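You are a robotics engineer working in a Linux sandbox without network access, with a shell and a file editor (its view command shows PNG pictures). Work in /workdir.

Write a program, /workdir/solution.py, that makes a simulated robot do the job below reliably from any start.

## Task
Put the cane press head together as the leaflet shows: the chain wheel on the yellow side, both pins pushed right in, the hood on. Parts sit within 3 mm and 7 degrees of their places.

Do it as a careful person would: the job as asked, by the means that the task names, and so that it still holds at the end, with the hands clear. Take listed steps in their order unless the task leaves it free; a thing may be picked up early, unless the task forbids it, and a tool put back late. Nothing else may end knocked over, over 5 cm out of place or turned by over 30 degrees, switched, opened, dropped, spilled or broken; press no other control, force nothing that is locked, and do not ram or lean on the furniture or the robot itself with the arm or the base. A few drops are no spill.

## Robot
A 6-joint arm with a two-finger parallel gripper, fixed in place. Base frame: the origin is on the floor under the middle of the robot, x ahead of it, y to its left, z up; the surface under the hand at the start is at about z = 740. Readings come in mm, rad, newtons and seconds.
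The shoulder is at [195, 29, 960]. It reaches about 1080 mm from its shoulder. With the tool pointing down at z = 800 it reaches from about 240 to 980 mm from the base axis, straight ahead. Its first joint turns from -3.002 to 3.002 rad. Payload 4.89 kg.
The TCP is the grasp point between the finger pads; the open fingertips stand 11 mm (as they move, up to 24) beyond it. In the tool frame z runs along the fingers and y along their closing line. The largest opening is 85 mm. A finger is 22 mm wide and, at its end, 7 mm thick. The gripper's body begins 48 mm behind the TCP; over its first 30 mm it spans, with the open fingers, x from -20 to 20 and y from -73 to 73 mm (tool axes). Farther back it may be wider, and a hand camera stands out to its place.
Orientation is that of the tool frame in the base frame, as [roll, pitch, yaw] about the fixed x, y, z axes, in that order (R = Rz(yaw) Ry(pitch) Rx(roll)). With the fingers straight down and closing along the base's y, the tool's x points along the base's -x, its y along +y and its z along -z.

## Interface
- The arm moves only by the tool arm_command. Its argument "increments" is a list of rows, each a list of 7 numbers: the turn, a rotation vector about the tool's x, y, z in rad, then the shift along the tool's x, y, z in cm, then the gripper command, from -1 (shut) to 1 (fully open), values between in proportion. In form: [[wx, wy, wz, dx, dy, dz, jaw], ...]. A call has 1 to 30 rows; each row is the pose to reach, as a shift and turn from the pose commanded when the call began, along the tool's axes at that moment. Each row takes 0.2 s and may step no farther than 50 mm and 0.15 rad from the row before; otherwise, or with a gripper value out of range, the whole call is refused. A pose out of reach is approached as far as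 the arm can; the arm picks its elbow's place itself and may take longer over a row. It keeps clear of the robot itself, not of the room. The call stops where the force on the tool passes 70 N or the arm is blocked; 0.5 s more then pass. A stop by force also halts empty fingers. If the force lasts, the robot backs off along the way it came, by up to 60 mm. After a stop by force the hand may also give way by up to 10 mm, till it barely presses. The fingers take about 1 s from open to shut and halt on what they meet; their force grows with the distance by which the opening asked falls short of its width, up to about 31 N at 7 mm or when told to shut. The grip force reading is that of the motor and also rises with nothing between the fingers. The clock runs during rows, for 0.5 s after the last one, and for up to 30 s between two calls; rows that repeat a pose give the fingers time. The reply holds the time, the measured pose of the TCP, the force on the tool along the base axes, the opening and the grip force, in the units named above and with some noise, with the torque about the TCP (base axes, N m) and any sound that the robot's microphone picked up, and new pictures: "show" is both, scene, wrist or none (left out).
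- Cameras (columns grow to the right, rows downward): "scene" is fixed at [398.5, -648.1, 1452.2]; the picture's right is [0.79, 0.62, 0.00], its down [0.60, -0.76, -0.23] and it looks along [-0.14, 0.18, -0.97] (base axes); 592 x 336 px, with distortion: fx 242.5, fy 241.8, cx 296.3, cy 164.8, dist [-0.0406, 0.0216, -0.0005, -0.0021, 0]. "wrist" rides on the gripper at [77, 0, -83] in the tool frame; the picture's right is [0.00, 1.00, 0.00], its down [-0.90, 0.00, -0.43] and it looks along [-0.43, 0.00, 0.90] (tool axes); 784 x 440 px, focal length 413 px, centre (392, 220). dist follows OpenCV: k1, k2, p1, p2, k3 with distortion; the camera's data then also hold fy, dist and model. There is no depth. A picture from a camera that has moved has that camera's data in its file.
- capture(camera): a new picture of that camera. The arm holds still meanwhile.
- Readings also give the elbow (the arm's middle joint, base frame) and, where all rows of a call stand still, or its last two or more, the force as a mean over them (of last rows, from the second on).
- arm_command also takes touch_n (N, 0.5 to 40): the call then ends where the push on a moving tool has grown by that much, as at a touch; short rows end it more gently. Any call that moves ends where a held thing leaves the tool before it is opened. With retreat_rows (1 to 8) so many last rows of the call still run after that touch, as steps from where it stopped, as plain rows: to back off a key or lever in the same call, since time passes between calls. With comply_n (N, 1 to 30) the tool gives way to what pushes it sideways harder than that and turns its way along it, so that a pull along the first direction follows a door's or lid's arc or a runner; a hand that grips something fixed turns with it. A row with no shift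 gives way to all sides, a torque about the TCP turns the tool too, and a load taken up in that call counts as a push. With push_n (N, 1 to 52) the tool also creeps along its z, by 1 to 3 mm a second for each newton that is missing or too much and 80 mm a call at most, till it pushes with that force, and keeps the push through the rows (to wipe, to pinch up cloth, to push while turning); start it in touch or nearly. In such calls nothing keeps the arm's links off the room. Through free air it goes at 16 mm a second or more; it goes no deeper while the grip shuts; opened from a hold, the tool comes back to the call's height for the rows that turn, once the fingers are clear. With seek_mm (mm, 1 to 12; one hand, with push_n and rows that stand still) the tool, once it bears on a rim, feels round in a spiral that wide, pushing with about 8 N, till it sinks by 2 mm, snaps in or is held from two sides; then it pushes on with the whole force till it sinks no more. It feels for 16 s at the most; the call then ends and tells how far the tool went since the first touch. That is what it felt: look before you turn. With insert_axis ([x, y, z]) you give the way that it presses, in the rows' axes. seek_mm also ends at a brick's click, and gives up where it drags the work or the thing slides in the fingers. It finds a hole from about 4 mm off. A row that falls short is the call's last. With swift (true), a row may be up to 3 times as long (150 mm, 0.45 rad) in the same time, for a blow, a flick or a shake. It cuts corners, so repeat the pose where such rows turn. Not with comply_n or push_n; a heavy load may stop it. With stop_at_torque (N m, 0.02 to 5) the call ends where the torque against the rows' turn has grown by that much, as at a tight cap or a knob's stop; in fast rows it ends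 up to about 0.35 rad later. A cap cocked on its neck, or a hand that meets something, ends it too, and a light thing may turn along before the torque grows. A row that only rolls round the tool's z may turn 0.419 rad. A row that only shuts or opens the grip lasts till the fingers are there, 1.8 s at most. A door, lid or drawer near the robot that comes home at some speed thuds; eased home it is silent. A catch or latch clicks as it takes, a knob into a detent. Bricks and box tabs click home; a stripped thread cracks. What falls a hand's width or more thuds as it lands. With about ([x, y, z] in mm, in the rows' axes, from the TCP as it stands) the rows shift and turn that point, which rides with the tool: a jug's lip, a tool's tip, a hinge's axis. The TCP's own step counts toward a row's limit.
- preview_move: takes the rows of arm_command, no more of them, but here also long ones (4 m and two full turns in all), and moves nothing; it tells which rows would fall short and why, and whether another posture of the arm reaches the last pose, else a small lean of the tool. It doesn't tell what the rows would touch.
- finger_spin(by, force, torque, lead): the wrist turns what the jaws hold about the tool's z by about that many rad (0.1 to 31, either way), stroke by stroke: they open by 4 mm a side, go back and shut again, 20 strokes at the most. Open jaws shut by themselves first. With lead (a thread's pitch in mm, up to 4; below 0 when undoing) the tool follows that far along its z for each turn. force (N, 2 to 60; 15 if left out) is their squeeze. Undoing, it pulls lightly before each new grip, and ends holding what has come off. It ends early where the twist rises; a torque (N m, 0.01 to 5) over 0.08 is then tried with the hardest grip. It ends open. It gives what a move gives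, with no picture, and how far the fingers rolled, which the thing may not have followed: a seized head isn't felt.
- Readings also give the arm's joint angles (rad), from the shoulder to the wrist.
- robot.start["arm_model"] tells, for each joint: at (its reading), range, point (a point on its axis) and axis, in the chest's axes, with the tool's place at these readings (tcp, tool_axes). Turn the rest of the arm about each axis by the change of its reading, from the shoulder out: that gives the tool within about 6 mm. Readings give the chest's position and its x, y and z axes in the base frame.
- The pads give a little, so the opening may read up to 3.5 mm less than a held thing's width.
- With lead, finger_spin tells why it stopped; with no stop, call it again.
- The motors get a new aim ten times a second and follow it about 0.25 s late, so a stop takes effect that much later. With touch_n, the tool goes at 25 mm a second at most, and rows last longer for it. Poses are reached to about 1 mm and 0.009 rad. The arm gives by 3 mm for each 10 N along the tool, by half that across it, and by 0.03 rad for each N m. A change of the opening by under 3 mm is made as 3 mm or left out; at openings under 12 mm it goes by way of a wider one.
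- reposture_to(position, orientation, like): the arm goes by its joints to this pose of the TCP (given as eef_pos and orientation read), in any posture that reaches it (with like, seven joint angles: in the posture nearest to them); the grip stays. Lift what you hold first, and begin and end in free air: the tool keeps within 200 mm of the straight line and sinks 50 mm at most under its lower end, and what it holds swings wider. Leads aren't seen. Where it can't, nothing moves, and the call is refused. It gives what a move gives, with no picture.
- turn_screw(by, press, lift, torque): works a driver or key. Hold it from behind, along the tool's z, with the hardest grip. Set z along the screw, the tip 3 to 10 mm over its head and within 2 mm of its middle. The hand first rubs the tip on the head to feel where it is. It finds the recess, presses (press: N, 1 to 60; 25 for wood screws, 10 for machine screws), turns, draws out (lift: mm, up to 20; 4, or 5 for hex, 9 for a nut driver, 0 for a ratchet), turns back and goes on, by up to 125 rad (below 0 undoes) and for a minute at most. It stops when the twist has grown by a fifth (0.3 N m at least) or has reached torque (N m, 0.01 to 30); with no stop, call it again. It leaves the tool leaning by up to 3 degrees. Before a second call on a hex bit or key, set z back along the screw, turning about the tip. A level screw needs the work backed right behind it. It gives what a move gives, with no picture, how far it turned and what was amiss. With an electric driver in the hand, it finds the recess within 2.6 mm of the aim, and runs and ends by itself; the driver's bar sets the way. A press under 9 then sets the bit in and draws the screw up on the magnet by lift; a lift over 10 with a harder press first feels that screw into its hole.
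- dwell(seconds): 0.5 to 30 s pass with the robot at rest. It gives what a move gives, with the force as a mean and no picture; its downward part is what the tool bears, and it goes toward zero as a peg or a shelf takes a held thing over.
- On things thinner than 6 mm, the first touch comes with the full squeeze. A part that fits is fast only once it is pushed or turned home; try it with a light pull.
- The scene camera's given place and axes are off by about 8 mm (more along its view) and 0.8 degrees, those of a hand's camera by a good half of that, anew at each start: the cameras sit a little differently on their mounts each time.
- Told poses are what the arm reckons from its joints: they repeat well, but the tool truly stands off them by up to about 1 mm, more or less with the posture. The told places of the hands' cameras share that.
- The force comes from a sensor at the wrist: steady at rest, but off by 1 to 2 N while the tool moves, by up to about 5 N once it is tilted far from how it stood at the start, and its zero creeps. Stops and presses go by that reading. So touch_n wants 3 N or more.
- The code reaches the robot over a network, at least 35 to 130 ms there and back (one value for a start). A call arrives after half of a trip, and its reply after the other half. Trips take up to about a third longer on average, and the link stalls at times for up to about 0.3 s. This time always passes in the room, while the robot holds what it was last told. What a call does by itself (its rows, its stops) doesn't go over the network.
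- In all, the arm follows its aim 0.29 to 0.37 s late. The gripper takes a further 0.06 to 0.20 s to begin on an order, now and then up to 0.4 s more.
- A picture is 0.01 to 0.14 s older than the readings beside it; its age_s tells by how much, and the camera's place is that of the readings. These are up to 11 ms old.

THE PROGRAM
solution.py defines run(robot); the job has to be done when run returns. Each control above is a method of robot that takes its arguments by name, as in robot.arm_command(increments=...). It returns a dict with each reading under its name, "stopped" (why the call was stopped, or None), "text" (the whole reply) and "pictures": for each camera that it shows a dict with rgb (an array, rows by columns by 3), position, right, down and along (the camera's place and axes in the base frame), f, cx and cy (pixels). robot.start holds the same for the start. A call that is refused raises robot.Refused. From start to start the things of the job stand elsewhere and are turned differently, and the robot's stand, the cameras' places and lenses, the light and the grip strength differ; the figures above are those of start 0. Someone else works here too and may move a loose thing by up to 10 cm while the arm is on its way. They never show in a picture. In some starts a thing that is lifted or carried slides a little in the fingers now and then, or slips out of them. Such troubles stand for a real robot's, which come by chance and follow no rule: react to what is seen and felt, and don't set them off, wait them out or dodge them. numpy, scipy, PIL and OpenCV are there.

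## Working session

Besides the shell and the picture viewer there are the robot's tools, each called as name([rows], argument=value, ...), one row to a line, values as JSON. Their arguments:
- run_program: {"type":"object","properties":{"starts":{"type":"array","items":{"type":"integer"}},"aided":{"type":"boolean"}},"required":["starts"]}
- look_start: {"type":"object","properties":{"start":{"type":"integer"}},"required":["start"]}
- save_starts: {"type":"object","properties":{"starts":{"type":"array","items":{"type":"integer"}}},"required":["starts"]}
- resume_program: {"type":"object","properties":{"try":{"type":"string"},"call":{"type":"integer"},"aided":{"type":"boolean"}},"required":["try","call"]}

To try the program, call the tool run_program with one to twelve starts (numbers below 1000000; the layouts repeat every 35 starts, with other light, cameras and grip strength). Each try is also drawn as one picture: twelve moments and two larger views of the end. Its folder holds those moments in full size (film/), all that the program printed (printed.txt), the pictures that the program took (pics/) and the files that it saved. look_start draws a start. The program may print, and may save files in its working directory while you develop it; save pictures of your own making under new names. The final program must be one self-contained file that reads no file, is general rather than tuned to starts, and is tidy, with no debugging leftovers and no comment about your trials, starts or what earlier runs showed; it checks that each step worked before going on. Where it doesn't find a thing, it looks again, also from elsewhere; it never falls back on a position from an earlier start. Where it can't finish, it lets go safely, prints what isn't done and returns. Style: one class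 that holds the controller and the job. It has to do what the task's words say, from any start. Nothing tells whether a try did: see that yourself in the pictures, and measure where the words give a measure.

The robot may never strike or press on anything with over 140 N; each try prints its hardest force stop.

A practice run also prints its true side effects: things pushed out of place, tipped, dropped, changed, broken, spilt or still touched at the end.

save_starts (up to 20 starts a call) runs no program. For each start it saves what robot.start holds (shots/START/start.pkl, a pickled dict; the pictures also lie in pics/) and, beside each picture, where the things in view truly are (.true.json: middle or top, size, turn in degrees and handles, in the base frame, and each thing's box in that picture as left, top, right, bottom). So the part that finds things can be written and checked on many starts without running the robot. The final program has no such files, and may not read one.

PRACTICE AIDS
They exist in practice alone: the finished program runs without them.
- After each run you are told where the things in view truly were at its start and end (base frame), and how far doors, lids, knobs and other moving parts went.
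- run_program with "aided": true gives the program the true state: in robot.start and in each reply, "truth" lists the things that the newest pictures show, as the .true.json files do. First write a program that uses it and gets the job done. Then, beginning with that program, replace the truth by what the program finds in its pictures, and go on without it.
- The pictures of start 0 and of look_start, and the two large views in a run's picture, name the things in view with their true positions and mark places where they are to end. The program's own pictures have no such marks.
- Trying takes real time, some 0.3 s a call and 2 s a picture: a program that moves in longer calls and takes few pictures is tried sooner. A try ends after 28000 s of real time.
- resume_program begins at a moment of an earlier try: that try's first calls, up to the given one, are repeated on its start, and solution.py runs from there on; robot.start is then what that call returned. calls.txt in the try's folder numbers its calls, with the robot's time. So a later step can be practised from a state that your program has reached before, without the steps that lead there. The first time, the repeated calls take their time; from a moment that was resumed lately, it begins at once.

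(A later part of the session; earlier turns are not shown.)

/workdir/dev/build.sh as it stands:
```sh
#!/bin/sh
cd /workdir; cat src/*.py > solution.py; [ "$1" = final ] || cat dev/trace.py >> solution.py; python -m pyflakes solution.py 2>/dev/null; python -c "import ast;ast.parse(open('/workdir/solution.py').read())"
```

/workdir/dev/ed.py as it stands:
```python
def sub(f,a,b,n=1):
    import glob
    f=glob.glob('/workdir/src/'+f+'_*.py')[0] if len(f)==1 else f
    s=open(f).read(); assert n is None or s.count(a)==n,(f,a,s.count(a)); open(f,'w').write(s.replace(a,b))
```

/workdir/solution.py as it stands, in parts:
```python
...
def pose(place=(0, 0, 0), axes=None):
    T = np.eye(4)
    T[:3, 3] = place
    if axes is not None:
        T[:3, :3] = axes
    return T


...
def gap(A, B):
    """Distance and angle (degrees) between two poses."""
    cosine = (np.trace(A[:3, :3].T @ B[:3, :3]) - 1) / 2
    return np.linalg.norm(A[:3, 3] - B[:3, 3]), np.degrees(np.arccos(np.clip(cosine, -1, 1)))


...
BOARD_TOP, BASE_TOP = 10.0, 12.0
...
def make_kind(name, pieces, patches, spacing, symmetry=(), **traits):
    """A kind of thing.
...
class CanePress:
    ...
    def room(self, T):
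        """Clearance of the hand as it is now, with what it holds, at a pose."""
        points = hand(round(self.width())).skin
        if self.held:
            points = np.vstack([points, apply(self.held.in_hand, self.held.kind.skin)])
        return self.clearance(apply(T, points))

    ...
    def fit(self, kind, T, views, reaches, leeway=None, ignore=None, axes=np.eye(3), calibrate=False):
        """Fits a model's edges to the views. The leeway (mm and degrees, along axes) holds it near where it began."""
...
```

```bash
cd /workdir && cat src/e_vision.py src/f_plan.py
```

```text
    # ---------------------------------------------------------------------------------------- seeing

    def make_view(self, picture):
        rgb = np.array(picture["rgb"], np.uint8)
        view = Record(told=told_camera(picture), f=picture["f"], centre=np.array([picture["cx"], picture["cy"]]) - 0.5)
        if np.any(picture.get("dist", 0)):
            lens = np.array([[view.f, 0, view.centre[0]], [0, picture.get("fy", view.f), view.centre[1]], [0, 0, 1]])
            square = np.array([[view.f, 0, view.centre[0]], [0, view.f, view.centre[1]], [0, 0, 1]])
            rgb = cv2.undistort(rgb, lens, np.array(picture["dist"], float), None, square)
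        view.rgb, view.smooth = rgb, cv2.GaussianBlur(rgb.astype(np.float32), (0, 0), 0.7)
        view.masks, view.fingers = colour_masks(rgb, self.table_tint), round(self.width())
        return view

    def look(self):
        return self.make_view(self.robot.capture(camera="wrist")["pictures"]["wrist"])

    def camera(self, view):
        return view.told @ self.mount_error

    def project(self, view, points):
        return pixels(view, apply(inv(self.camera(view)), points))

    def evidence(self, view, colour, ignore=None):
        """Where the colour shows and no known thing accounts for it, and which pixels can tell at all."""
        image, to_camera = view.masks[colour] / np.float32(100), inv(self.camera(view))
        blank = draw(view, hand(view.fingers).pieces, inv(self.mount @ self.mount_error), 7)
        for thing in self.others(ignore):
            covered = draw(view, thing.kind.body.pieces, to_camera @ thing.pose, 1)
            if colour in thing.kind.foil:
                covered &= (image < 0.25) | draw(view, thing.kind.foil[colour], to_camera @ thing.pose, 2)
            blank |= covered
        if self.table_edge is not None and colour != "paper":
            # A blob that only just overlaps the table's edge is a part; one that goes on beyond is the room.
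            top, above = (np.insert(self.table_edge, 2, self.table_z + z, axis=1) for z in (0, 30))
            beyond = ~draw(view, [np.vstack([top, above])], to_camera)
            blobs = cv2.connectedComponents(((image > 0) | beyond).astype(np.uint8))[1]
            image[np.isin(blobs, np.unique(blobs[beyond])) & ~draw(view, [top], to_camera)] = 0
        image[blank] = 0
        return image, (~blank).astype(np.float32)

    def others(self, ignore=None):
        """The known things that can stand in the way of a look."""
        return [thing for thing in self.things if thing.kind.name not in ("board", "side table") and thing is not ignore]

    def named(self, *names):
        return [thing for thing in self.things if thing.kind.name in names]

    def mosaic(self, views, images, centre, radius, height):
        """A level grid, 4 mm a cell, and the share of the views that show the colour at each cell."""
        ticks = np.arange(-radius, radius + 1, 4.0)
        cells = np.dstack([*np.meshgrid(ticks + centre[0], ticks + centre[1]), np.full((len(ticks),) * 2, height)])
        total, weight = 0, 0.3
        for view, (image, known) in zip(views, images):
            uv = self.project(view, cells)
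            total, weight = total + sample(np.maximum(image, 0), uv), weight + sample(known, uv)
        return cells, total / weight

    def inshore(self, place):
        """How far a place is in from the table's edge."""
        return np.inf if self.table_edge is None else cv2.pointPolygonTest(self.table_edge, (place[0], place[1]), True)

    def ground(self, place):
        """The height of what lies under a place: the seated pan, the frame's base, a board or the table."""
        heights = [self.table_z]
        for thing in self.things:
            if thing.kind.deck and (thing.step or thing.kind.size > FIXTURE_SIZE):
                if (np.abs(apply(inv(thing.pose), place)[:2]) < thing.kind.body.high[:2]).all():
                    heights.append(thing.pose[2, 3] + thing.kind.deck)
        return max(heights)

    def stood(self, kind, place, attitude):
        """The pose of a thing with this attitude that stands on the ground at a place."""
        return moved(attitude, (*place[:2], self.ground(place) - apply(attitude, kind.body.corners)[:, 2].min()))

    def candidates(self, kind, views, images, centre, radius, count):
        """Places where a blob of the kind's main colour and size stands out from its surroundings."""
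        piece = np.vstack([piece for colour, piece in kind.patches if colour == kind.patches[0][0]])
        width = np.sqrt(np.prod(np.ptp(piece, axis=0)[:2])) / 4
        height = self.table_z + (22 if kind.size < FIXTURE_SIZE else BOARD_TOP)
        cells, mean = self.mosaic(views, images, centre, radius + 3 * width, height)
        blob = cv2.GaussianBlur(mean, (0, 0), 0.3 * width)
        score = blob - 0.6 * cv2.GaussianBlur(mean, (0, 0), 0.9 * width)
        peaks = (score == cv2.dilate(score, np.ones((int(width) | 1,) * 2, np.uint8))) & (score > 0.08)
        places = cells[peaks][np.argsort(-score[peaks])]
        return [p for p in places if self.inshore(p) > -4 and np.linalg.norm((p - centre)[:2]) < radius * 1.42][:count]

    @staticmethod
    def coverage(patches, T, sheets, layer=0):
        """The evidence for the patches' colours inside their silhouettes; with layer 1, the most there could be."""
        return sum(sum_inside(images[colour][layer], outline(view, apply(to_camera @ T, piece)))
                   for view, to_camera, images in sheets for colour, piece in patches)

    def colour_match(self, kind, T, sheets):
        """How well the least convincing of the kind's colours shows where it should, from -1 to 1."""
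        groups = [[patch for patch in kind.patches if patch[0] == colour] for colour in sheets[0][2]]
        return min(self.coverage(group, T, sheets) / (self.coverage(group, T, sheets, 1) + 50) for group in groups)

    def polish(self, kind, T, sheets, steps=(0.25, 0.12, 0.05)):
        """Shifts and turns a pose until its silhouettes gather the most colour."""
        best = self.coverage(kind.patches, T, sheets)
        moves = np.diag([1, 1, 0, 0, 0, 3 / kind.size])[[0, 1, 5]]
        for size in np.array(steps) * kind.size ** 0.75:
            for _ in range(6):
                before = best
                for move in np.vstack([moves, -moves]):
                    score = self.coverage(kind.patches, nudged(T, move * size), sheets)
                    if score > best:
                        best, T = score, nudged(T, move * size)
                if best == before:
                    break
        return T

    def edge_rows(self, body, T, view, reach, blockers):
        """Measures the model's edges in a view: offsets, weights, lengths, and slopes for the pose and the mount."""
        camera = self.camera(view)
        M = inv(camera) @ T
        index = visible_edges(body, inv(M)[:3, 3])
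        points = apply(M, body.point[index])
        uv = pixels(view, points)
        shown = (points[:, 2] > 20) & ((uv > reach + 2) & (uv < np.array(view.rgb.shape[1::-1]) - reach - 3)).all(1)
        gripper = hand(view.fingers), camera @ inv(self.mount @ self.mount_error), 2.0
        for other, S, grow in [gripper] + blockers:
            if shown.any():
                shown[shown] = ~hides(other, apply(inv(S) @ camera, points[shown]), apply(inv(S), camera[:3, 3]), grow)
        if not shown.any():
            return np.zeros((0, 15))
        index, points, uv = index[shown], points[shown], uv[shown]
        tangent = pixels(view, points + body.step[index] @ M[:3, :3].T) - uv
        normal = unit(tangent)[:, ::-1] * (1, -1)
        offset, clear = find_edges(view, uv, normal, reach)
        slope = np.c_[normal, -(normal * points[:, :2]).sum(1) / points[:, 2]] * view.f / points[:, 2:]
        push = slope @ camera[:3, :3].T
        return np.c_[offset, clear, np.linalg.norm(tangent, axis=1), push, np.cross(body.point[index] @ T[:3, :3].T, push),
                     -slope, -np.cross(points, slope)]

    def blockers(self, T, size, views, ignore):
        """The known things that may hide something at this pose."""
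        near = []
        eyes = [self.camera(view)[:3, 3] for view in views]
        for thing in self.others(ignore):
            middle, *local = apply(inv(thing.pose), [T[:3, 3], *eyes])
            if any(hides(thing.kind.body, middle[None], eye, size * 0.6)[0] for eye in local):
                near.append((thing.kind.body, thing.pose, -0.3))
        return near

    def fit(self, kind, T, views, reaches, leeway=None, ignore=None, axes=np.eye(3), calibrate=False):
        """Fits a model's edges to the views. The leeway (mm and degrees, along axes) holds it near where it began."""
        leeway = leeway or ((30, 30, 0.3, 0.01, 0.01, 10) if kind.size > FIXTURE_SIZE else (6, 6, 4, 15, 15, 15))
        stiffness = np.zeros((12, 12))
        both = np.kron(np.eye(2), axes)
        stiffness[:6, :6] = both @ np.diag((np.array(leeway) * DEGREES) ** -2.0) @ both.T
        stiffness[6:, 6:] = np.diag((np.array([5, 5, 5, 1, 1, 1]) * DEGREES * (1 if calibrate else 1e-6)) ** -2.0)
        start, blockers = T, self.blockers(T, kind.size, views, ignore)
        for reach in reaches:
            rows = np.vstack([np.zeros((0, 15))] + [self.edge_rows(kind.body, T, view, reach, blockers) for view in views])
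            offset, clear, length, J = rows[:, 0], rows[:, 1], rows[:, 2], rows[:, 3:]
            strain = np.r_[T[:3, 3] - start[:3, 3], untwist(T @ inv(start))[3:], untwist(self.mount_error) * calibrate]
            step = np.zeros(12)
            for scale in (0.8, 0.5, 0.35, 0.3):
                weight = clear * np.minimum(length / 5, 1) / (1 + ((offset - J @ step) / (scale * reach)) ** 2) ** 2
                step = np.linalg.solve(J.T @ (J * weight[:, None]) + stiffness, J.T @ (weight * offset) - stiffness @ strain)
            T = nudged(T, step[:6])
            if calibrate:
                self.mount_error = self.mount_error @ twist(step[6:])
        tolerance = np.maximum(0.7, 0.3 * np.linalg.norm(J[:, :3], axis=1))
        matched = length @ (clear * np.exp(-((offset - J @ step) / tolerance) ** 2))
        return Record(kind=kind, pose=T, step=None, support=matched / max(length.sum(), 1), length=length.sum(),
                      score=matched - 0.2 * length.sum())

    def shake(self, best, views, jumps, leeway, ignore, axes, worth=lambda found: found.support):
        """Tries jumps (mm and degrees, along axes) off a fit, which may have locked on to a neighbouring edge."""
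        jumps = [np.kron(np.eye(2), axes) @ (jump * DEGREES) for jump in np.diag(jumps) if jump.any()]
        for _ in range(4):
            tries = [self.fit(best.kind, nudged(best.pose, sign * jump), views, (5, 3, 2, 1.5), leeway, ignore, axes)
                     for jump in jumps for sign in (1, -1)]
            top = max(tries, key=worth)
            if worth(top) < worth(best) + 0.025:
                break
            best = top
        return best

    def groove_lead(self, kind, T, views, ignore):
        """By how many pixels of edge a bearing's groove shows better where the pose has it than on the other side."""
        if kind.telltale is None:
            return np.inf
        scores, blockers = [], self.blockers(T, kind.size, views, ignore)
        for P in (T, T @ turn(X, 180)):
            offset, clear, length = np.vstack([self.edge_rows(kind.telltale, P, view, 3, blockers) for view in views])[:, :3].T
            scores.append(length @ (clear * np.exp(-(offset / 1.5) ** 2) - 0.45))
        return scores[0] - scores[1]

    def sheets(self, kind, views, ignore=None):
        colours = {colour for colour, _ in kind.patches}
        return [(view, inv(self.camera(view)), {c: self.evidence(view, c, ignore) for c in colours}) for view in views]

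    def best_fit(self, kind, starts, sheets, ignore):
        """Fits the model's edges from each start, and returns the fit with the most merit."""
        views, large = [sheet[0] for sheet in sheets], kind.size > FIXTURE_SIZE
        scale = max(1.0, min(view.f / gap(self.camera(view), starts[0])[0] for view in views))
        reaches = np.array([14, 10, 6, 4] if large else [5.5, 4, 2.5]) * scale
        fits = [self.fit(kind, T, views if large else views[:3], reaches.round(), ignore=ignore) for T in starts]
        starts = distinct([found.pose for found in sorted(fits, key=lambda found: -found.score)], kind, 5, 6)
        starts += [starts[0] @ turn(X, 180)] * (len(kind.rests) > 1)
        fits = [self.fit(kind, T, views, (4, 3, 2, 2, 1.5), ignore=ignore) for T in starts]
        for found in fits:
            found.merit = (found.score / (max(other.length for other in fits) + 3 * kind.size * scale)
                           + 0.3 * self.colour_match(kind, found.pose, sheets))
        return max(fits, key=lambda found: found.merit)

    def identify(self, kind, sheets, place, ignore=None, yaws=range(0, 360, 15)):
        """The pose that best explains what shows near a place as a thing of this kind."""
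        around = place + box(-1, 1, -1, 1, 0, 0) * kind.size / 4
        shown = [sample(images[kind.patches[0][0]][1], self.project(view, around)[None]).sum() for view, _, images in sheets]
        sheets = [sheets[k] for k in np.argsort(shown)[::-1][:8 if kind.size > FIXTURE_SIZE else 4] if shown[k] > 0]
        if not sheets:
            return None

        def ranked(poses):
            return sorted(poses, key=lambda T: -self.coverage(kind.patches, T, sheets))

        blocky, known = len(kind.rests) > 1, [ignore.pose] if ignore else []
        tilts = kind.tilts if blocky else kind.tilts[:1]
        attitudes = distinct([turn(Z, yaw) @ tilt @ rest for rest in kind.rests for tilt in tilts for yaw in yaws], kind, 999, 2)
        starts = ranked(moved(self.stood(kind, place, A), offset) for A in attitudes for offset in kind.offsets)
        first = self.polish(kind, starts[0], sheets)
        starts = ranked(moved(T, (first - starts[0])[:3, 3] * (1, 1, 0)) for T in starts)
        if not blocky:
            starts = ranked(self.polish(kind, T, sheets) for T in starts[:3] + distinct(starts, kind, 4, 25)[1:])
            return self.best_fit(kind, starts + [starts[0] @ tilt for tilt in kind.tilts[1:]] + known, sheets, ignore)
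        if self.colour_match(kind, first, sheets) < -0.25:
            return None
        best, others = None, sorted(starts[30:], key=lambda T: np.abs(T[2, :3]).max() < 0.99)
        for batch in (starts[:30], others[:60], others[60:110]):
            if batch and (best is None or FAINT < best.merit < BEYOND_DOUBT):
                known = [best.pose] if best else known
                best = self.best_fit(kind, [self.polish(kind, T, sheets, (0.1,)) for T in batch] + known, sheets, ignore)
        return best

    def locate(self, kind, views, centre, radius, wanted=1):
        """Up to so many things of this kind near a place, the most convincing first."""
        sheets, fits = self.sheets(kind, views), []
        for place in self.candidates(kind, views, [s[2][kind.patches[0][0]] for s in sheets], centre, radius, wanted + 3):
            found = self.identify(kind, sheets, place)
            if found and found.merit > FAINT and not self.overlaps(found, self.others()):
                if not self.overlaps(found, [other for other in fits if other.merit > found.merit]):
                    fits = [other for other in fits if not self.overlaps(found, [other])] + [found]
            if sum(found.merit > CONVINCING for found in fits) >= wanted:
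                break
        return sorted(fits, key=lambda found: -found.merit)[:wanted]

    @staticmethod
    def overlaps(thing, others):
        core = apply(thing.pose, thing.kind.skin * 0.6)
        return any(distance(other.kind.body, apply(inv(other.pose), core)).min() < -1.1 for other in others
                   if other.kind.name != "stand" and (thing.kind.name != "board" or other.kind.name == "board"))

    def area(self, views, colour):
        """The places at the table's height round the frame that show a colour."""
        cells, share = self.mosaic(views, [self.evidence(v, colour) for v in views], self.frame.pose[:3, 3], 760, self.table_z)
        return cells[cv2.morphologyEx((share > 0.6).astype(np.uint8), cv2.MORPH_OPEN, np.ones((5, 5), np.uint8)) > 0]

    def find_table(self, views):
        """Finds the table's outline, and whether another table adjoins one of its ends."""
        self.table_edge = None
        top, wood = self.area(views, "table"), self.area(views, "wood")
        if len(top) < 1000:
            raise RuntimeError("the table doesn't show")
        self.table_edge = cv2.convexHull(top[:, :2].astype(np.float32))[:, 0]
        middle, size, degrees = cv2.minAreaRect(self.table_edge)
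        for half_turn in (0, 180):
            end = shift(*middle, self.table_z) @ turn(Z, degrees + 90 * np.argmax(size) + half_turn) @ shift(max(size) / 2)
            if np.sum(apply(inv(end), wood)[:, 0] > 10) > 300 and not self.named("side table"):
                self.things.append(Record(kind=self.kinds["side table"], pose=end, step=None))

    # -------------------------------------------------------------------------------------- planning

    def reachable(self, paths):
        """For each list of tool poses: whether the arm reaches them all, and its joints at the first."""
        paths = np.array(paths).reshape(len(paths), -1, 4, 4)
        q, reached = self.joints(paths)
        return reached.reshape(len(paths), -1).all(1), q[::paths.shape[1]]

    @staticmethod
    def cramp(room):
        return max(0.0, 7 - room) ** 2 / 12

    @staticmethod
    def strain(q):
        """The cost of a posture: a wrist rolled far round, an elbow stretched out."""
        return abs(q[5] - q[0]) / 8 + 3 * max(0.0, 0.5 - q[2])

    def mistrust(self, T):
        """The cost of going again to where moves have ended in a setback."""
        return 2 * sum(np.less(gap(S, T), (BACK_OFF + 15, 25)).all() for S in self.mishaps)

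    def grips_in_reach(self, kind, P):
        """The grips that the arm can bring to a part at this pose, with what each would cost in the open."""
        usable = [grip for grip in kind.grips if lean(P @ grip.pose) < MOST_LEAN]
        tools = [P @ grip.pose for grip in usable]
        reached, q = self.reachable([[T, T @ shift(z=-BACK_OFF), moved(T, LIFT * Z)] for T in tools])
        return [Record(grip=grip, tool=T, joints=joints, opening=None,
                       cost=grip.cost + lean(T) / 30 + self.strain(joints) + self.mistrust(T))
                for grip, T, ok, joints in zip(usable, tools, reached, q) if ok]

    def has_room(self, thing, pick):
        """Whether the hand can get to a grip. The first call settles how wide to open, and adds to the cost."""
        if pick.opening is None:
            pick.opening, T, options = 0, pick.tool, []
            closed = self.hand_room(T, pick.grip.width, thing)
            if closed > WORK_ROOM and self.arm_room(pick.joints) > 10:
                closed = min(closed, *(self.hand_room(moved(T, Z * up), pick.grip.width, thing) for up in (LIFT / 2, LIFT)))
                for extra, cost in ((16, 0.0), (9, 0.8)):
                    opening = max(pick.grip.width + extra, 13)
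                    room = min(closed, *(self.hand_room(T @ shift(z=-back), opening, thing) for back in (0, 15, 30, BACK_OFF)))
                    options += [(cost + self.cramp(room), opening)] * bool(room > WORK_ROOM)
                    if room > 6:
                        break
            if options:
                pick.cost, pick.opening = pick.cost + min(options)[0], min(options)[1]
        return pick.opening > 0

    @staticmethod
    def run_in(kind, step):
        """How far out of its seat a part is clear of the frame."""
        corners = apply(step.seat, kind.body.corners)
        return (POST_TOP - corners[:, 2].min() if step.way[2] else corners[:, 1].max() + POST_FACE) + 9

    def seat_option(self, thing, step, T, width, least_room=WORK_ROOM):
        """How far short of the seated tool pose T the hand has to let go, and what that costs; None if it can't."""
        out = -self.frame.pose[:3, :3] @ step.way
        run_in, last = self.run_in(thing.kind, step), 12.0
        if not thing.kind.slide and self.hand_room(T, width, thing) < least_room:
            return None
        reached, q = self.reachable([[moved(T, out * d) for d in (0, run_in / 2, run_in + HOVER)]])
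        if not reached[0] or self.arm_room(q[0]) < 10:
            return None
        rooms, short = [], run_in
        while short > 0:
            lower = max(0, short - np.clip(last - 2, 2, 10))
            last = min(self.hand_room(moved(T, out * lower), w, thing) for w in (width, width + RELEASE))
            if last < least_room + 1.5 * bool(thing.kind.slide):
                break
            rooms, short = rooms + [last], lower
        if short > min(thing.kind.slide, max(0, run_in - 35)):
            return None
        room = np.percentile(rooms, 40) if short else min(rooms)
        return Record(short=short, cost=self.cramp(room) + short / 25 + lean(T) / 15 + self.strain(q[0]))

    def plan_direct(self, thing, step, picks):
        """The best way from where the part lies straight into its seat, or None."""
        spins = [turn(X, angle) for angle in range(-40, 41, 10)] if thing.kind.spins else [np.eye(4)]
        seats = [step.seat @ S @ spin for S in thing.kind.symmetry for spin in spins]
        pairs = [(pick.cost + lean(seat @ pick.grip.pose) / 15, pick, seat) for pick in picks for seat in seats
                 if lean(seat @ pick.grip.pose) < 37]
        best = None
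        for least, pick, seat in sorted(pairs, key=lambda pair: pair[0]):
            if best and least > best.cost - 0.3 - best.short / 25:
                break
            if pick.opening != 0:
                option = self.seat_option(thing, step, self.frame.pose @ seat @ pick.grip.pose, pick.grip.width)
                if option and self.has_room(thing, pick) and (best is None or pick.cost + option.cost < best.cost):
                    best = Record(pick=pick, seat=seat, cost=pick.cost + option.cost, short=option.short)
        return best

    def free_spots(self, thing):
        """Level places within easy reach where a part can be put down, the roomiest first."""
        grid = np.mgrid[-520:521:20, -320:201:20, 0:1].reshape(3, -1).T
        places = np.array([p for p in apply(self.frame.pose, grid) if 420 < np.linalg.norm(p[:2]) < 850])
        room = np.minimum(130.0, [0.8 * self.inshore(p) for p in places])
        for other in self.things:
            if other.kind.name == "board":
                local = np.abs(apply(inv(other.pose), places)[:, :2]) - other.kind.body.high[:2]
                room[np.abs(local.max(1)) < thing.kind.size / 2 + 12] = 0
            elif other is not thing:
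                near = cKDTree(apply(other.pose, other.kind.skin)[:, :2]).query(places[:, :2])[0]
                room = np.minimum(room, near * (0.7 if other.kind.size > FIXTURE_SIZE else 1))
        spots = []
        for k in np.argsort(np.linalg.norm(places - thing.pose[:3, 3], axis=1) / 25 - room):
            if room[k] > thing.kind.size / 2 + 12 and len(spots) < 4 and all(gap(pose(places[k]), pose(s))[0] > 70 for s in spots):
                spots.append(places[k])
        return spots

    def plan_rest(self, thing, picks):
        """A pick and a free spot that leave the part as upright as can be, and handy for the next grip."""
        kind = thing.kind
        picks = list(itertools.islice((p for p in sorted(picks, key=lambda p: p.cost) if self.has_room(thing, p)), 50))
        spins = [turn(X, angle) for angle in (0, 20, -20)] if kind.spins else [np.eye(4)]
        tail = kind.tilts[-1] if kind.spins else np.eye(4)
        rests = [tail @ rest @ S @ spin for rest in kind.rests for S in kind.symmetry for spin in spins]
        options = []
        for rank, spot in enumerate(self.free_spots(thing)):
            out = self.outward(spot)
            for rest, yaw in itertools.product(rests, range(0, 360, 30)):
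                P = self.stood(kind, spot, turn(Z, yaw) @ rest)
                top = max((P @ kind.symmetry)[:, :3, 2], key=lambda axis: axis[2] - 0.1 * axis @ out)
                upset = 0 if kind.spins else round(1 - top[2])
                awkward = 1 + top @ out if upset == 1 else abs(P[:3, 0] @ out) / 2
                options += [(20 * upset + 2 * awkward + rank / 2 + pick.cost + lean(P @ pick.grip.pose) / 30, pick, P)
                            for pick in picks if lean(P @ pick.grip.pose) < MOST_LEAN]
        for _, pick, P in sorted(options, key=lambda option: option[0]):
            T = P @ pick.grip.pose
            if not self.mistrust(T) and self.hand_room(T, pick.grip.width + RELEASE, thing) > WORK_ROOM:
                reached, q = self.reachable([[T, T @ shift(z=-BACK_OFF), moved(T, LIFT * Z)]])
                if reached[0] and self.has_room(thing, Record(grip=pick.grip, tool=T, joints=q[0], opening=None, cost=0)):
                    return Record(pick=pick, rest=P)
        return None
```

```bash
cd /workdir && cat src/g_stock.py src/h_job.py; cat dev/ed.py
```

```text
    # ---------------------------------------------------------------------------------- taking stock

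    def look_at(self, target, range_, slant=0.0, roll=0.0, thing=None):
        """A list with one view of the target; an empty one if the camera can't be brought there."""
        if not self.held and self.hand_room(self.aim, 85) > 8:
            self.opening = 85.0
        T = self.viewpoint(target, range_, slant, roll, thing)
        if T is None:
            return []
        self.travel(T)
        return [self.look()]

    def frame_guesses(self):
        """Where to look for the frame: where it was, wherever the first pictures show green, then all round."""
        places = [self.frame.pose[:3, 3]] if self.calibrated else []
        for picture in self.robot.start["pictures"].values():
            view = self.make_view(picture)
            green = view.masks["green"] / np.float32(100)
            places += self.candidates(self.kinds["frame"], [view], [(green, np.ones_like(green))], 500 * X, 800, 2)
        places += [apply(turn(Z, bearing), (780, 0, 0)) for bearing in (-60, -25, 10, 45, 80, -95)]
        return [np.r_[place[:2], self.table_z] for place in places if 400 < np.linalg.norm(place[:2]) < 1150]

    def balance_colours(self, views):
        """Takes the table's tint in these views as the colour reference."""
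        log = np.log(np.vstack([np.zeros(3)] + [view.smooth[::4, ::4].reshape(-1, 3) for view in views]) + 4)
        u, v = log[:, 0] - log[:, 1], log[:, 2] - log[:, 1]
        table = (v - u > 0.2) & (v > -0.05) & (log[:, 1] > 4.2)
        if table.mean() > 0.05:
            self.table_tint = np.median(u[table]), np.median(v[table])
        for view in views:
            view.masks = colour_masks(view.rgb, self.table_tint)

    def set_frame(self, T):
        """Notes where the frame stands, with the parts that sit in it."""
        if self.frame is None:
            self.frame = Record(kind=self.kinds["frame"], pose=T, step=None)
            self.things.append(self.frame)
        self.frame.pose = T
        for thing in self.things:
            if thing.step:
                thing.pose = T @ thing.seat

    def calibrate(self, views, reaches):
        """Fits the frame, the table's height and the camera's mount together. Returns whether the fit holds."""
        before = self.mount_error
        found = self.fit(self.frame.kind, self.frame.pose, views, reaches, (30, 30, 10, 0.01, 0.01, 10), self.frame, calibrate=True)
        if found.support < 0.8 * WELL_SEEN:
            self.mount_error = before
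            return False
        self.set_frame(found.pose)
        self.table_z, self.calibrated = found.pose[2, 3], True
        return True

    def sight_frame(self, views, place, radius):
        known, self.things = self.things, []
        found = self.locate(self.kinds["frame"], views, place, radius)
        self.things = known
        if found:
            self.set_frame(found[0].pose)
        return bool(found)

    def calibrate_afresh(self, views):
        """Calibrates with no good value for the mount yet. How single views disagree about the frame's place gives one."""
        kind, before, place = self.frame.kind, self.mount_error, self.frame.pose[:3, 3]
        rows, fits = [np.c_[np.zeros((3, 3)), np.eye(3) / 10, np.zeros(3)]], []
        for view in views:
            if self.sight_frame([view], place, 100):
                fits.append(self.fit(kind, self.frame.pose, [view], (14, 10, 6, 4, 3, 2), (30, 30, 20, 1, 1, 10), self.frame))
                rows.append(np.c_[np.eye(3), -self.camera(view)[:3, :3], fits[-1].pose[:3, 3]] * fits[-1].support ** 2)
        if len(fits) > 2:
            rows = np.vstack(rows)
            place, offset = np.linalg.lstsq(rows[:, :6], rows[:, 6], rcond=None)[0].reshape(2, 3)
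            ahead = max(fits, key=lambda found: found.support).pose[:3, 0]
            self.mount_error = before @ pose(offset)
            self.set_frame(pose(place) @ turn(Z, np.degrees(np.arctan2(ahead[1], ahead[0]))))
            if self.calibrate(views, (12, 8, 6, 4, 3, 2, 2, 1.5, 1.5)):
                return True
        self.mount_error = before
        return False

    def circle_frame(self):
        place, more_roll = self.frame.pose[:3, 3] + 80 * Z, self.variation[2] / 2
        return [view for range_, slant, roll in FRAME_VIEWS for view in self.look_at(place, range_, slant, roll + more_roll)]

    def find_frame(self):
        """Finds the frame and measures it from several sides. Returns the views."""
        if self.calibrated:
            views = self.circle_frame()
            if self.calibrate(views, (6, 4, 3, 2, 2, 1.5, 1.5)):
                return views
        for guess in self.frame_guesses():
            views = self.look_at(guess, 440, -10, self.variation[2])
            self.balance_colours(views)
            if self.sight_frame(views, guess, 280):
                views = self.circle_frame()
                self.balance_colours(views)
                if self.calibrate_afresh(views):
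                    return views
        raise RuntimeError("the frame can't be found")

    def find_leaflet(self, views, places):
        """The leaflet stands behind the frame and faces the same way."""
        kind, F = self.kinds["leaflet"], self.frame.pose
        sheets, yaws = self.sheets(kind, views), np.degrees(np.arctan2(F[1, 0], F[0, 0])) + np.arange(-45, 46, 15)
        fits = [self.identify(kind, sheets, place, yaws=yaws) for place in places + list(apply(F, [(-80, 270, 0), (80, 270, 0)]))]
        return sorted(filter(None, fits), key=lambda found: -found.merit)[:1]

    def note(self, thing, T):
        """Notes where a loose part lies; a round one that is held up off the ground lies on a stand."""
        if thing.kind.spins:
            across = unit(np.cross(Z, T[:3, 0]))
            T = tool_pose(T[:3, 3], across, np.cross(T[:3, 0], across))
            stands = [other for other in self.things if other.kind is thing.kind.stand and gap(other.pose, T)[0] < 30]
            for stand in stands:
                self.forget(stand)
            if T[2, 3] - self.stood(thing.kind, T[:3, 3], pose(axes=T[:3, :3]))[2, 3] > 4:
                self.things.append(Record(kind=thing.kind.stand, pose=T, step=None))
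        thing.pose = T

    def wanted(self, name):
        return sum(step.name == name and not step.done for step in self.steps)

    def survey(self):
        """Finds the frame, the parts that aren't in it yet, and what stands round them."""
        dx, dy, roll = self.variation = next(self.variations)
        views = self.find_frame()
        for x, y in SURVEY_PLACES:
            views += self.look_at(apply(self.frame.pose, (x + dx, y + dy, 0)), 400, -10, roll)
        if not self.calibrate(views, (3, 2, 2, 1.5, 1.5)):
            raise RuntimeError("the frame has been moved")
        leaflets = [thing.pose[:3, 3] for thing in self.named("leaflet")]
        self.things = self.named("frame", "stand", "side table") + [thing for thing in self.things if thing.step]
        self.find_table(views)
        self.things += self.find_leaflet(views, leaflets)
        for name, kind in self.kinds.items():
            wanted = 2 if name == "board" else self.wanted(name)
            for found in self.locate(kind, views, self.frame.pose[:3, 3], 600, wanted) if wanted else ():
                self.note(found, found.pose)
                self.things.append(found)

    def inspect(self, thing):
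        """Measures a loose part from close by."""
        kind, place, views, found, lead = thing.kind, thing.pose[:3, 3], [], None, 0
        for slant, roll in ((0, 55), (0, -55), (25, 0), (-20, 0), (15, 130), (15, -130)):
            views += self.look_at(place, 170 + 0.6 * kind.size, slant, roll + self.variation[2] / 2, thing)
            if len(views) > 1:
                found = self.identify(kind, self.sheets(kind, views, thing), place, thing)
                lead = self.groove_lead(kind, found.pose, views, thing) if found else 0
                if (lead > CLEAR_GROOVE and found.merit > CONVINCING) or len(views) == 4:
                    break
        if not found or found.merit < DOUBTFUL:
            self.forget(thing)
            raise RuntimeError(f"the {kind.name} isn't where it was")
        if lead < 0:
            found = self.fit(kind, found.pose @ turn(X, 180), views, (3, 2, 1.5), ignore=thing)
        self.note(thing, self.shake(found, views, (2, 2, 2, 0, 0, 0), None, thing, found.pose[:3, :3]).pose)

    # -------------------------------------------------------------------------------------- handling

    def lift_at(self, kind, P):
        """How far a part rises straight up from a pose: right out of the frame, if it lies between the posts."""
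        points = apply(inv(self.frame.pose) @ P, kind.skin)
        inside = (np.abs(points[:, :2]) < (CHEEK + 10, POST_FACE)).all(1).any()
        return max(LIFT, (POST_TOP + HOVER - points[:, 2].min()) * inside)

    def pick(self, thing, pick):
        """Takes a part with the planned grip, after a last look, and lifts it."""
        self.opening = pick.opening
        self.travel(pick.tool @ shift(z=-BACK_OFF))
        seen = self.fit(thing.kind, thing.pose, [self.look()], (8, 5, 3, 2, 1.5), (3, 3, 0.15, 0.2, 0.2, 3), thing)
        if seen.support < STILL_THERE or gap(seen.pose, thing.pose)[0] > 4:
            raise RuntimeError(f"the {thing.kind.name} has been moved")
        thing.pose, thing.home, thing.grip = seen.pose, seen.pose, pick.grip
        self.line(thing.pose @ thing.grip.pose @ shift(z=-BACK_OFF))
        self.grasp(thing)
        self.way_out = moved(self.aim, self.lift_at(thing.kind, thing.pose) * Z)
        self.leave()
        self.draw_in()

    def draw_in(self):
        """Brings a part that was taken near the table's edge in over the table, as far as the way is clear."""
        place = self.aim[:3, 3]
        inward = unit(np.r_[np.subtract(cv2.minAreaRect(self.table_edge)[0], place[:2]), 0])
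        for length, rise in itertools.product(np.arange(INSHORE - self.inshore(place), 25, -25), (45, 75)):
            shares = np.linspace(0, 1, 13)[1:]
            way = [moved(self.aim, share * length * inward + min(1, 2 * share) * rise * Z) for share in shares]
            q, reached = self.joints(way)
            needs = list(zip(way, 4 + 12 * shares)) + [(moved(way[-1], up * Z), TRAVEL_ROOM) for up in (30, 60, 90)]
            if reached.all() and self.arm_room(q) > 10 and all(self.room(T) > need for T, need in needs):
                self.follow(way)
                return

    def grasp(self, thing):
        """Moves the open hand straight in to the part's grip, and shuts it."""
        opening, self.way_out = self.opening, self.aim
        if not self.creep(thing.pose @ thing.grip.pose, TOUCH, slow_end=4):
            raise RuntimeError(f"something is in the way of the {thing.kind.name}")
        self.set_fingers(0)
        if not -5 < self.reply["opening"] - thing.grip.width < 2.5:
            self.set_fingers(opening)
            raise RuntimeError(f"the grip on the {thing.kind.name} failed")
        self.held, thing.in_hand, thing.step = thing, inv(thing.grip.pose), None

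    def leave(self):
        """Comes out of a tight place the way that was noted on going in."""
        if self.way_out is not None:
            self.line(self.way_out, 15)
            self.way_out = None

    def let_go(self):
        thing, self.held = self.held, None
        self.set_fingers(max(thing.grip.width + RELEASE, 13))

    def measure_grip(self, view):
        """Measures how the part sits in the fingers: it may have slid, or turned about the closing line."""
        thing, tool, fits = self.held, self.measured(), []
        leeway = 1, 0.7, 0.7, 0.3, 1.5, max(0.3, thing.kind.swivel)

        def worth(found):
            off_centre = (inv(tool) @ found.pose - inv(thing.grip.pose))[1, 3]
            return found.support - 0.015 * off_centre ** 2

        for x, z, tilt in SLIDES:
            start = tool @ shift(x, 0, z) @ turn(Y, tilt) @ thing.in_hand
            fits.append(self.fit(thing.kind, start, [view], (9, 6, 4, 3, 2, 1.5), leeway, thing, tool[:3, :3]))
            fits[-1].merit = worth(fits[-1]) - 0.004 * (abs(x) + z) - 0.002 * abs(tilt)
            if fits[-1].merit > CLEARLY_SEEN:
                fits = fits[-1:]
                break
        best = max((self.shake(found, [view], (2.5, 1.5, 2.5, 0, 5, thing.kind.swivel), leeway, thing, tool[:3, :3], worth)
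                    for found in sorted(fits, key=lambda found: -found.merit)[:2]), key=worth)
        if best.support < STILL_HELD:
            raise RuntimeError(f"the {thing.kind.name} has shifted in the fingers")
        if self.groove_lead(thing.kind, best.pose, [view], thing) < -CLEAR_GROOVE / 5:
            raise RuntimeError(f"the {thing.kind.name} is held upside down")
        thing.pose, thing.in_hand = best.pose, inv(tool) @ best.pose

    def put_down(self, P):
        """Sets the held part down at a pose, by touch, with the hand turned as it was when it took the part."""
        thing = self.held
        T = P @ thing.grip.pose
        sag = apply(P, thing.kind.body.corners)[:, 2].min() - apply(T @ thing.in_hand, thing.kind.body.corners)[:, 2].min()
        self.travel(moved(T, (self.lift_at(thing.kind, P) + max(0, sag)) * Z))
        self.way_out = self.aim
        self.creep(moved(T, -5 * Z), TOUCH, slow_end=15)
        self.let_go()
        self.way_out = self.aim @ shift(z=-BACK_OFF)
        self.leave()

    def fetch(self, thing, step):
        """Takes a part in a grip with which it can go in, turning it over on the way if need be. False if it can't."""
        for moves in range(5):
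            self.inspect(thing)
            picks = self.grips_in_reach(thing.kind, thing.pose)
            plan = self.plan_direct(thing, step, picks)
            easy = plan and (plan.cost - plan.short / 25 < 4 or moves > 1)
            detour = None if easy else self.plan_rest(thing, picks)
            if not (plan or detour):
                break
            self.pick(thing, (detour or plan).pick)
            if not detour:
                thing.seat = plan.seat
                return True
            self.put_down(detour.rest)
        return False

    def track_frame(self, views):
        """Measures the frame again from close by. Returns whether it still stands where it did."""
        found = self.fit(self.frame.kind, self.frame.pose, views, (9, 6, 4, 3, 2, 1.5), (5, 5, 0.3, 0.01, 0.01, 2), self.frame)
        if found.support > FRAME_SUPPORT:
            self.set_frame(found.pose)
        return found.support > FRAME_SUPPORT

    def aim_at_seat(self, step):
        """The tool pose, in the frame's axes, that seats the held part, and how far short of it to let go.

        A part that has turned a little in the fingers is carried in as it is, if the hand has no room to set it true.
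        """
        thing, aims = self.held, []
        true = thing.seat @ inv(thing.in_hand)
        planned = pose(thing.seat[:3, 3], (thing.seat @ thing.grip.pose)[:3, :3]) @ pose(-thing.in_hand[:3, 3])
        for T, cost in [(true, 0), (planned, 1.5)][:2 if step.way[2] and gap(true, planned)[1] < 5 else 1]:
            option = self.seat_option(thing, step, self.frame.pose @ T, thing.grip.width, 0.5)
            aims += [(cost + option.cost, T, option.short)] if option else []
        if not aims:
            raise RuntimeError(f"the {step.name} sits askew in the fingers")
        return min(aims, key=lambda aim: aim[0])[1:]

    def push_in(self, step, T, short=0.0, slow_start=0.0):
        """Carries the held part along its guides to the tool pose T, or short of it, and lets go. False if it sticks."""
        thing, level, way = self.held, not step.way[2], self.frame.pose[:3, :3] @ step.way
        self.creep(moved(T, way * -(short or -4)), TOUCH * (2 if level else 1.3), slow_start, 0 if short else 10)
        arrived = (T - self.measured())[:3, 3] @ way < short + 2.5
        if arrived:
            if level:
                self.follow([moved(self.aim, way * press) for press in (1.5, 3, 3)])
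            self.let_go()
            thing.step, thing.pose = step, self.frame.pose @ thing.seat
        self.leave()
        return arrived

    def insert(self, step):
        """Puts the held part into its seat and lets go."""
        thing, level = self.held, not step.way[2]
        run_in, seated = self.run_in(thing.kind, step), thing.seat @ thing.grip.pose

        def tool(back, aside=(0, 0, 0)):
            return self.frame.pose @ pose(aside - step.way * back) @ seated

        for across, further in ASIDES:
            aside = across * X + further * np.cross(step.way, X)
            self.travel(tool(-45, 58 * Z) if level else tool(run_in + HOVER))
            view = self.look()
            if not self.track_frame([view]):
                self.find_frame()
                continue
            self.measure_grip(view)
            seated, short = self.aim_at_seat(step)
            if level:
                self.line(tool(run_in + HOVER, 58 * Z))
                self.line(tool(run_in + HOVER, aside), 20)
            self.line(tool(run_in, aside))
            self.way_out = tool(run_in + HOVER, aside)
            if self.push_in(step, tool(0, aside), short, 18):
                return
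        raise RuntimeError(f"the {step.name} doesn't go in")

    def reseat(self, step, P):
        """Takes the step's part where it lies, at P near its seat, in the grip that brought it, and sets it right."""
        thing, way, seat = step.part, self.frame.pose[:3, :3] @ step.way, self.frame.pose @ step.part.seat
        self.opening = max(thing.grip.width + RELEASE, 13)
        if self.hand_room(P @ thing.grip.pose, self.opening, thing) < WORK_ROOM:
            P = pose(P[:3, 3], seat[:3, :3])  # the fingers will set a tilted part straight as they shut
        T, seated = P @ thing.grip.pose, seat @ thing.grip.pose
        proud = (seated - T)[:3, 3] @ way
        if self.hand_room(T, self.opening, thing) < 0.5:
            raise RuntimeError(f"the {step.name} is stuck out of reach")
        self.travel(moved(T, -way * (self.run_in(thing.kind, step) + HOVER - proud)))
        thing.pose = P
        self.grasp(thing)
        self.line(moved(T, -2 * way))
        self.line(moved(seated, -way * (max(proud, 0) + 2)), 1)
        if not self.push_in(step, seated, self.aim_at_seat(step)[1]):
            self.insert(step)

    # ------------------------------------------------------------------------------------------- job

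    def view_seat(self, step):
        """Looks at a step's seat from both sides. Returns the pose of the part that shows in its guides, or None."""
        thing, place, views = step.part, apply(self.frame.pose, step.seat[:3, 3]), []
        for slant, roll in ((12, 50), (12, -50), (30, 0), (-10, 0)):
            views += self.look_at(place, 270, slant, roll) if len(views) < 2 else []
        self.track_frame(views)
        sheets, leeway, best = self.sheets(thing.kind, views, thing), (2, 2, 3, 3, 3, 3), None
        for back in np.arange(0, self.run_in(thing.kind, step), 5):
            start = self.frame.pose @ pose(-back * step.way) @ thing.seat
            found = self.fit(thing.kind, start, views, (6, 4, 3, 2, 1.5), leeway, thing)
            if not back:
                found = self.shake(found, views, (2, 2, 0, 0, 0, 0), leeway, thing, start[:3, :3])
            found.merit = found.support + 0.15 * self.colour_match(thing.kind, found.pose, sheets)
            if found.merit > max(WELL_SEEN + 0.05 * bool(back), best.merit + 0.05 if best else 0):
                best = found
            if best and best.merit > CLEARLY_SEEN:
                break
        return best and best.pose

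    def check(self, step):
        """Sees whether the step's part sits in its seat, sets it right if need be, and notes the step as done."""
        thing = step.part
        for limit in (thing.kind.snug, thing.kind.snug, 2.4, 2.8):
            P = self.view_seat(step)
            self.forget(thing)
            if P is None:
                break
            thing.step, thing.pose = step, self.frame.pose @ thing.seat
            self.things.append(thing)
            off, degrees = gap(thing.pose, P)
            if off < limit and degrees < 5:
                step.done = True
                break
            self.reseat(step, P)
        return step.done

    def do(self, step):
        loose = [thing for thing in self.named(step.name) if not thing.step]
        one_missing = sum(thing.merit > CONVINCING for thing in loose) < self.wanted(step.name)
        if step.part and one_missing and self.check(step):
            return
        for thing in loose:
            if self.fetch(thing, step):
                step.part = thing
                self.insert(step)
                if self.check(step):
                    return
                raise RuntimeError(f"the {step.name} isn't in its seat")
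        raise RuntimeError(f"no {step.name} is to be had")

    def back_off(self):
        """Gets clear after a setback, and puts back what the hand holds."""
        self.leave()
        if self.held:
            self.put_down(self.held.home)

    def withdraw(self):
        """Sets down what the hand still holds, on whatever lies below it, and lifts the hand clear."""
        if self.held:
            self.creep(moved(self.aim, Z * (self.table_z - self.aim[2, 3])), TOUCH)
            self.let_go()
        self.line(self.raised(self.aim, 330))

    def work(self):
        self.back_off()
        self.survey()
        for step in self.steps:
            if not step.done:
                self.do(step)

    def succeeds(self, action):
        try:
            action()
        except (RuntimeError, self.robot.Refused) as setback:
            print(f"Setback: {setback}.")
            self.mishaps.append(self.goal)
            return False
        return True

    def assemble(self):
        if not any(self.succeeds(self.work) for _ in range(MOST_SETBACKS)):
            self.succeeds(self.back_off)
        if not self.succeeds(self.withdraw):
            self.succeeds(self.withdraw)
        missing = [step.name for step in self.steps if not step.done]
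        print(f"Not done: {', '.join(missing)}." if missing else "The press head is assembled.")


def run(robot):
    CanePress(robot).assemble()
def sub(f,a,b,n=1):
    import glob
    f=glob.glob('/workdir/src/'+f+'_*.py')[0] if len(f)==1 else f
    s=open(f).read(); assert n is None or s.count(a)==n,(f,a,s.count(a)); open(f,'w').write(s.replace(a,b))
```

```bash
cd /workdir && export OMP_NUM_THREADS=1 OPENBLAS_NUM_THREADS=1 PYTHONPATH=dev:$PYTHONPATH && cp solution.py /tmp/solution_before_tidy.py && python - <<'E'
from ed import sub
sub('a','''STILL_THERE, FRAME_SUPPORT, STILL_HELD, WELL_SEEN, CLEARLY_SEEN = 0.22, 0.3, 0.42, 0.52, 0.7  # shares of a model's edges that are found
''','''# Shares of a model's edges that are found in the pictures.
STILL_THERE, FRAME_SUPPORT, STILL_HELD, WELL_SEEN, CLEARLY_SEEN = 0.22, 0.3, 0.42, 0.52, 0.7
''')
sub('a','TRAVEL_ROOM = 20.0\n','TRAVEL_ROOM = 20.0  # the clearance kept on the way\n')
sub('a','WORK_ROOM = 2.0\n','WORK_ROOM = 2.0  # the clearance kept at a grip or a seat\n')
sub('a','MOST_LEAN = 62.0\n','MOST_LEAN = 62.0  # degrees by which the hand may lean from straight down\n')
sub('a','SURVEY_PLACES = ','# Where the camera looks for parts, in the axes of the frame as it was found.\nSURVEY_PLACES = ')
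sub('a','ASIDES = (0, 0), (0, 0), (0, 2), (0, -2), (2, 0), (-2, 0)\n','ASIDES = (0, 0), (0, 0), (0, 2), (0, -2), (2, 0), (-2, 0)  # offsets for each attempt to put a part in\n')
sub('b','''    kinds = [make_kind("frame", frame, paint, 5, deck=BASE_TOP, foil=foil, offsets=np.mgrid[-45:46:45, -45:46:45, 0:1].reshape(3, -1).T),
''','''    around = np.mgrid[-45:46:45, -45:46:45, 0:1].reshape(3, -1).T
    kinds = [make_kind("frame", frame, paint, 5, deck=BASE_TOP, foil=foil, offsets=around),
''')
sub('f','''            if room[k] > thing.kind.size / 2 + 12 and len(spots) < 4 and all(gap(pose(places[k]), pose(s))[0] > 70 for s in spots):
''','''            roomy = room[k] > thing.kind.size / 2 + 12
            if roomy and len(spots) < 4 and all(np.linalg.norm(places[k] - spot) > 70 for spot in spots):
''')
sub('g','''        before = self.mount_error
        found = self.fit(self.frame.kind, self.frame.pose, views, reaches, (30, 30, 10, 0.01, 0.01, 10), self.frame, calibrate=True)
''','''        before, leeway = self.mount_error, (30, 30, 10, 0.01, 0.01, 10)
        found = self.fit(self.frame.kind, self.frame.pose, views, reaches, leeway, self.frame, calibrate=True)
''')
sub('d','\nclass CanePress:','\n\nclass CanePress:')
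sub('h','except (RuntimeError, self.robot.Refused) as setback:','except (RuntimeError, ValueError, self.robot.Refused) as setback:')
E
dev/build.sh final; diff /tmp/solution_before_tidy.py solution.py; awk 'length>130' solution.py; wc -l solution.py; grep -n "truth\|open(\|print(" solution.py
```

```text
23,24c23,24
< TRAVEL_ROOM = 20.0
< WORK_ROOM = 2.0
---
> TRAVEL_ROOM = 20.0  # the clearance kept on the way
> WORK_ROOM = 2.0  # the clearance kept at a grip or a seat
30c30
< MOST_LEAN = 62.0
---
> MOST_LEAN = 62.0  # degrees by which the hand may lean from straight down
33c33,34
< STILL_THERE, FRAME_SUPPORT, STILL_HELD, WELL_SEEN, CLEARLY_SEEN = 0.22, 0.3, 0.42, 0.52, 0.7  # shares of a model's edges that are found
---
> # Shares of a model's edges that are found in the pictures.
> STILL_THERE, FRAME_SUPPORT, STILL_HELD, WELL_SEEN, CLEARLY_SEEN = 0.22, 0.3, 0.42, 0.52, 0.7
35a37
> # Where the camera looks for parts, in the axes of the frame as it was found.
40c42
< ASIDES = (0, 0), (0, 0), (0, 2), (0, -2), (2, 0), (-2, 0)
---
> ASIDES = (0, 0), (0, 0), (0, 2), (0, -2), (2, 0), (-2, 0)  # offsets for each attempt to put a part in
403c405,406
<     kinds = [make_kind("frame", frame, paint, 5, deck=BASE_TOP, foil=foil, offsets=np.mgrid[-45:46:45, -45:46:45, 0:1].reshape(3, -1).T),
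---
>     around = np.mgrid[-45:46:45, -45:46:45, 0:1].reshape(3, -1).T
>     kinds = [make_kind("frame", frame, paint, 5, deck=BASE_TOP, foil=foil, offsets=around),
520a524
> 
1144c1148,1149
<             if room[k] > thing.kind.size / 2 + 12 and len(spots) < 4 and all(gap(pose(places[k]), pose(s))[0] > 70 for s in spots):
---
>             roomy = room[k] > thing.kind.size / 2 + 12
>             if roomy and len(spots) < 4 and all(np.linalg.norm(places[k] - spot) > 70 for spot in spots):
1217,1218c1222,1223
<         before = self.mount_error
<         found = self.fit(self.frame.kind, self.frame.pose, views, reaches, (30, 30, 10, 0.01, 0.01, 10), self.frame, calibrate=True)
---
>         before, leeway = self.mount_error, (30, 30, 10, 0.01, 0.01, 10)
>         found = self.fit(self.frame.kind, self.frame.pose, views, reaches, leeway, self.frame, calibrate=True)
1593c1598
<         except (RuntimeError, self.robot.Refused) as setback:
---
>         except (RuntimeError, ValueError, self.robot.Refused) as setback:
1614 solution.py
1599:            print(f"Setback: {setback}.")
1610:        print(f"Not done: {', '.join(missing)}." if missing else "The press head is assembled.")
```

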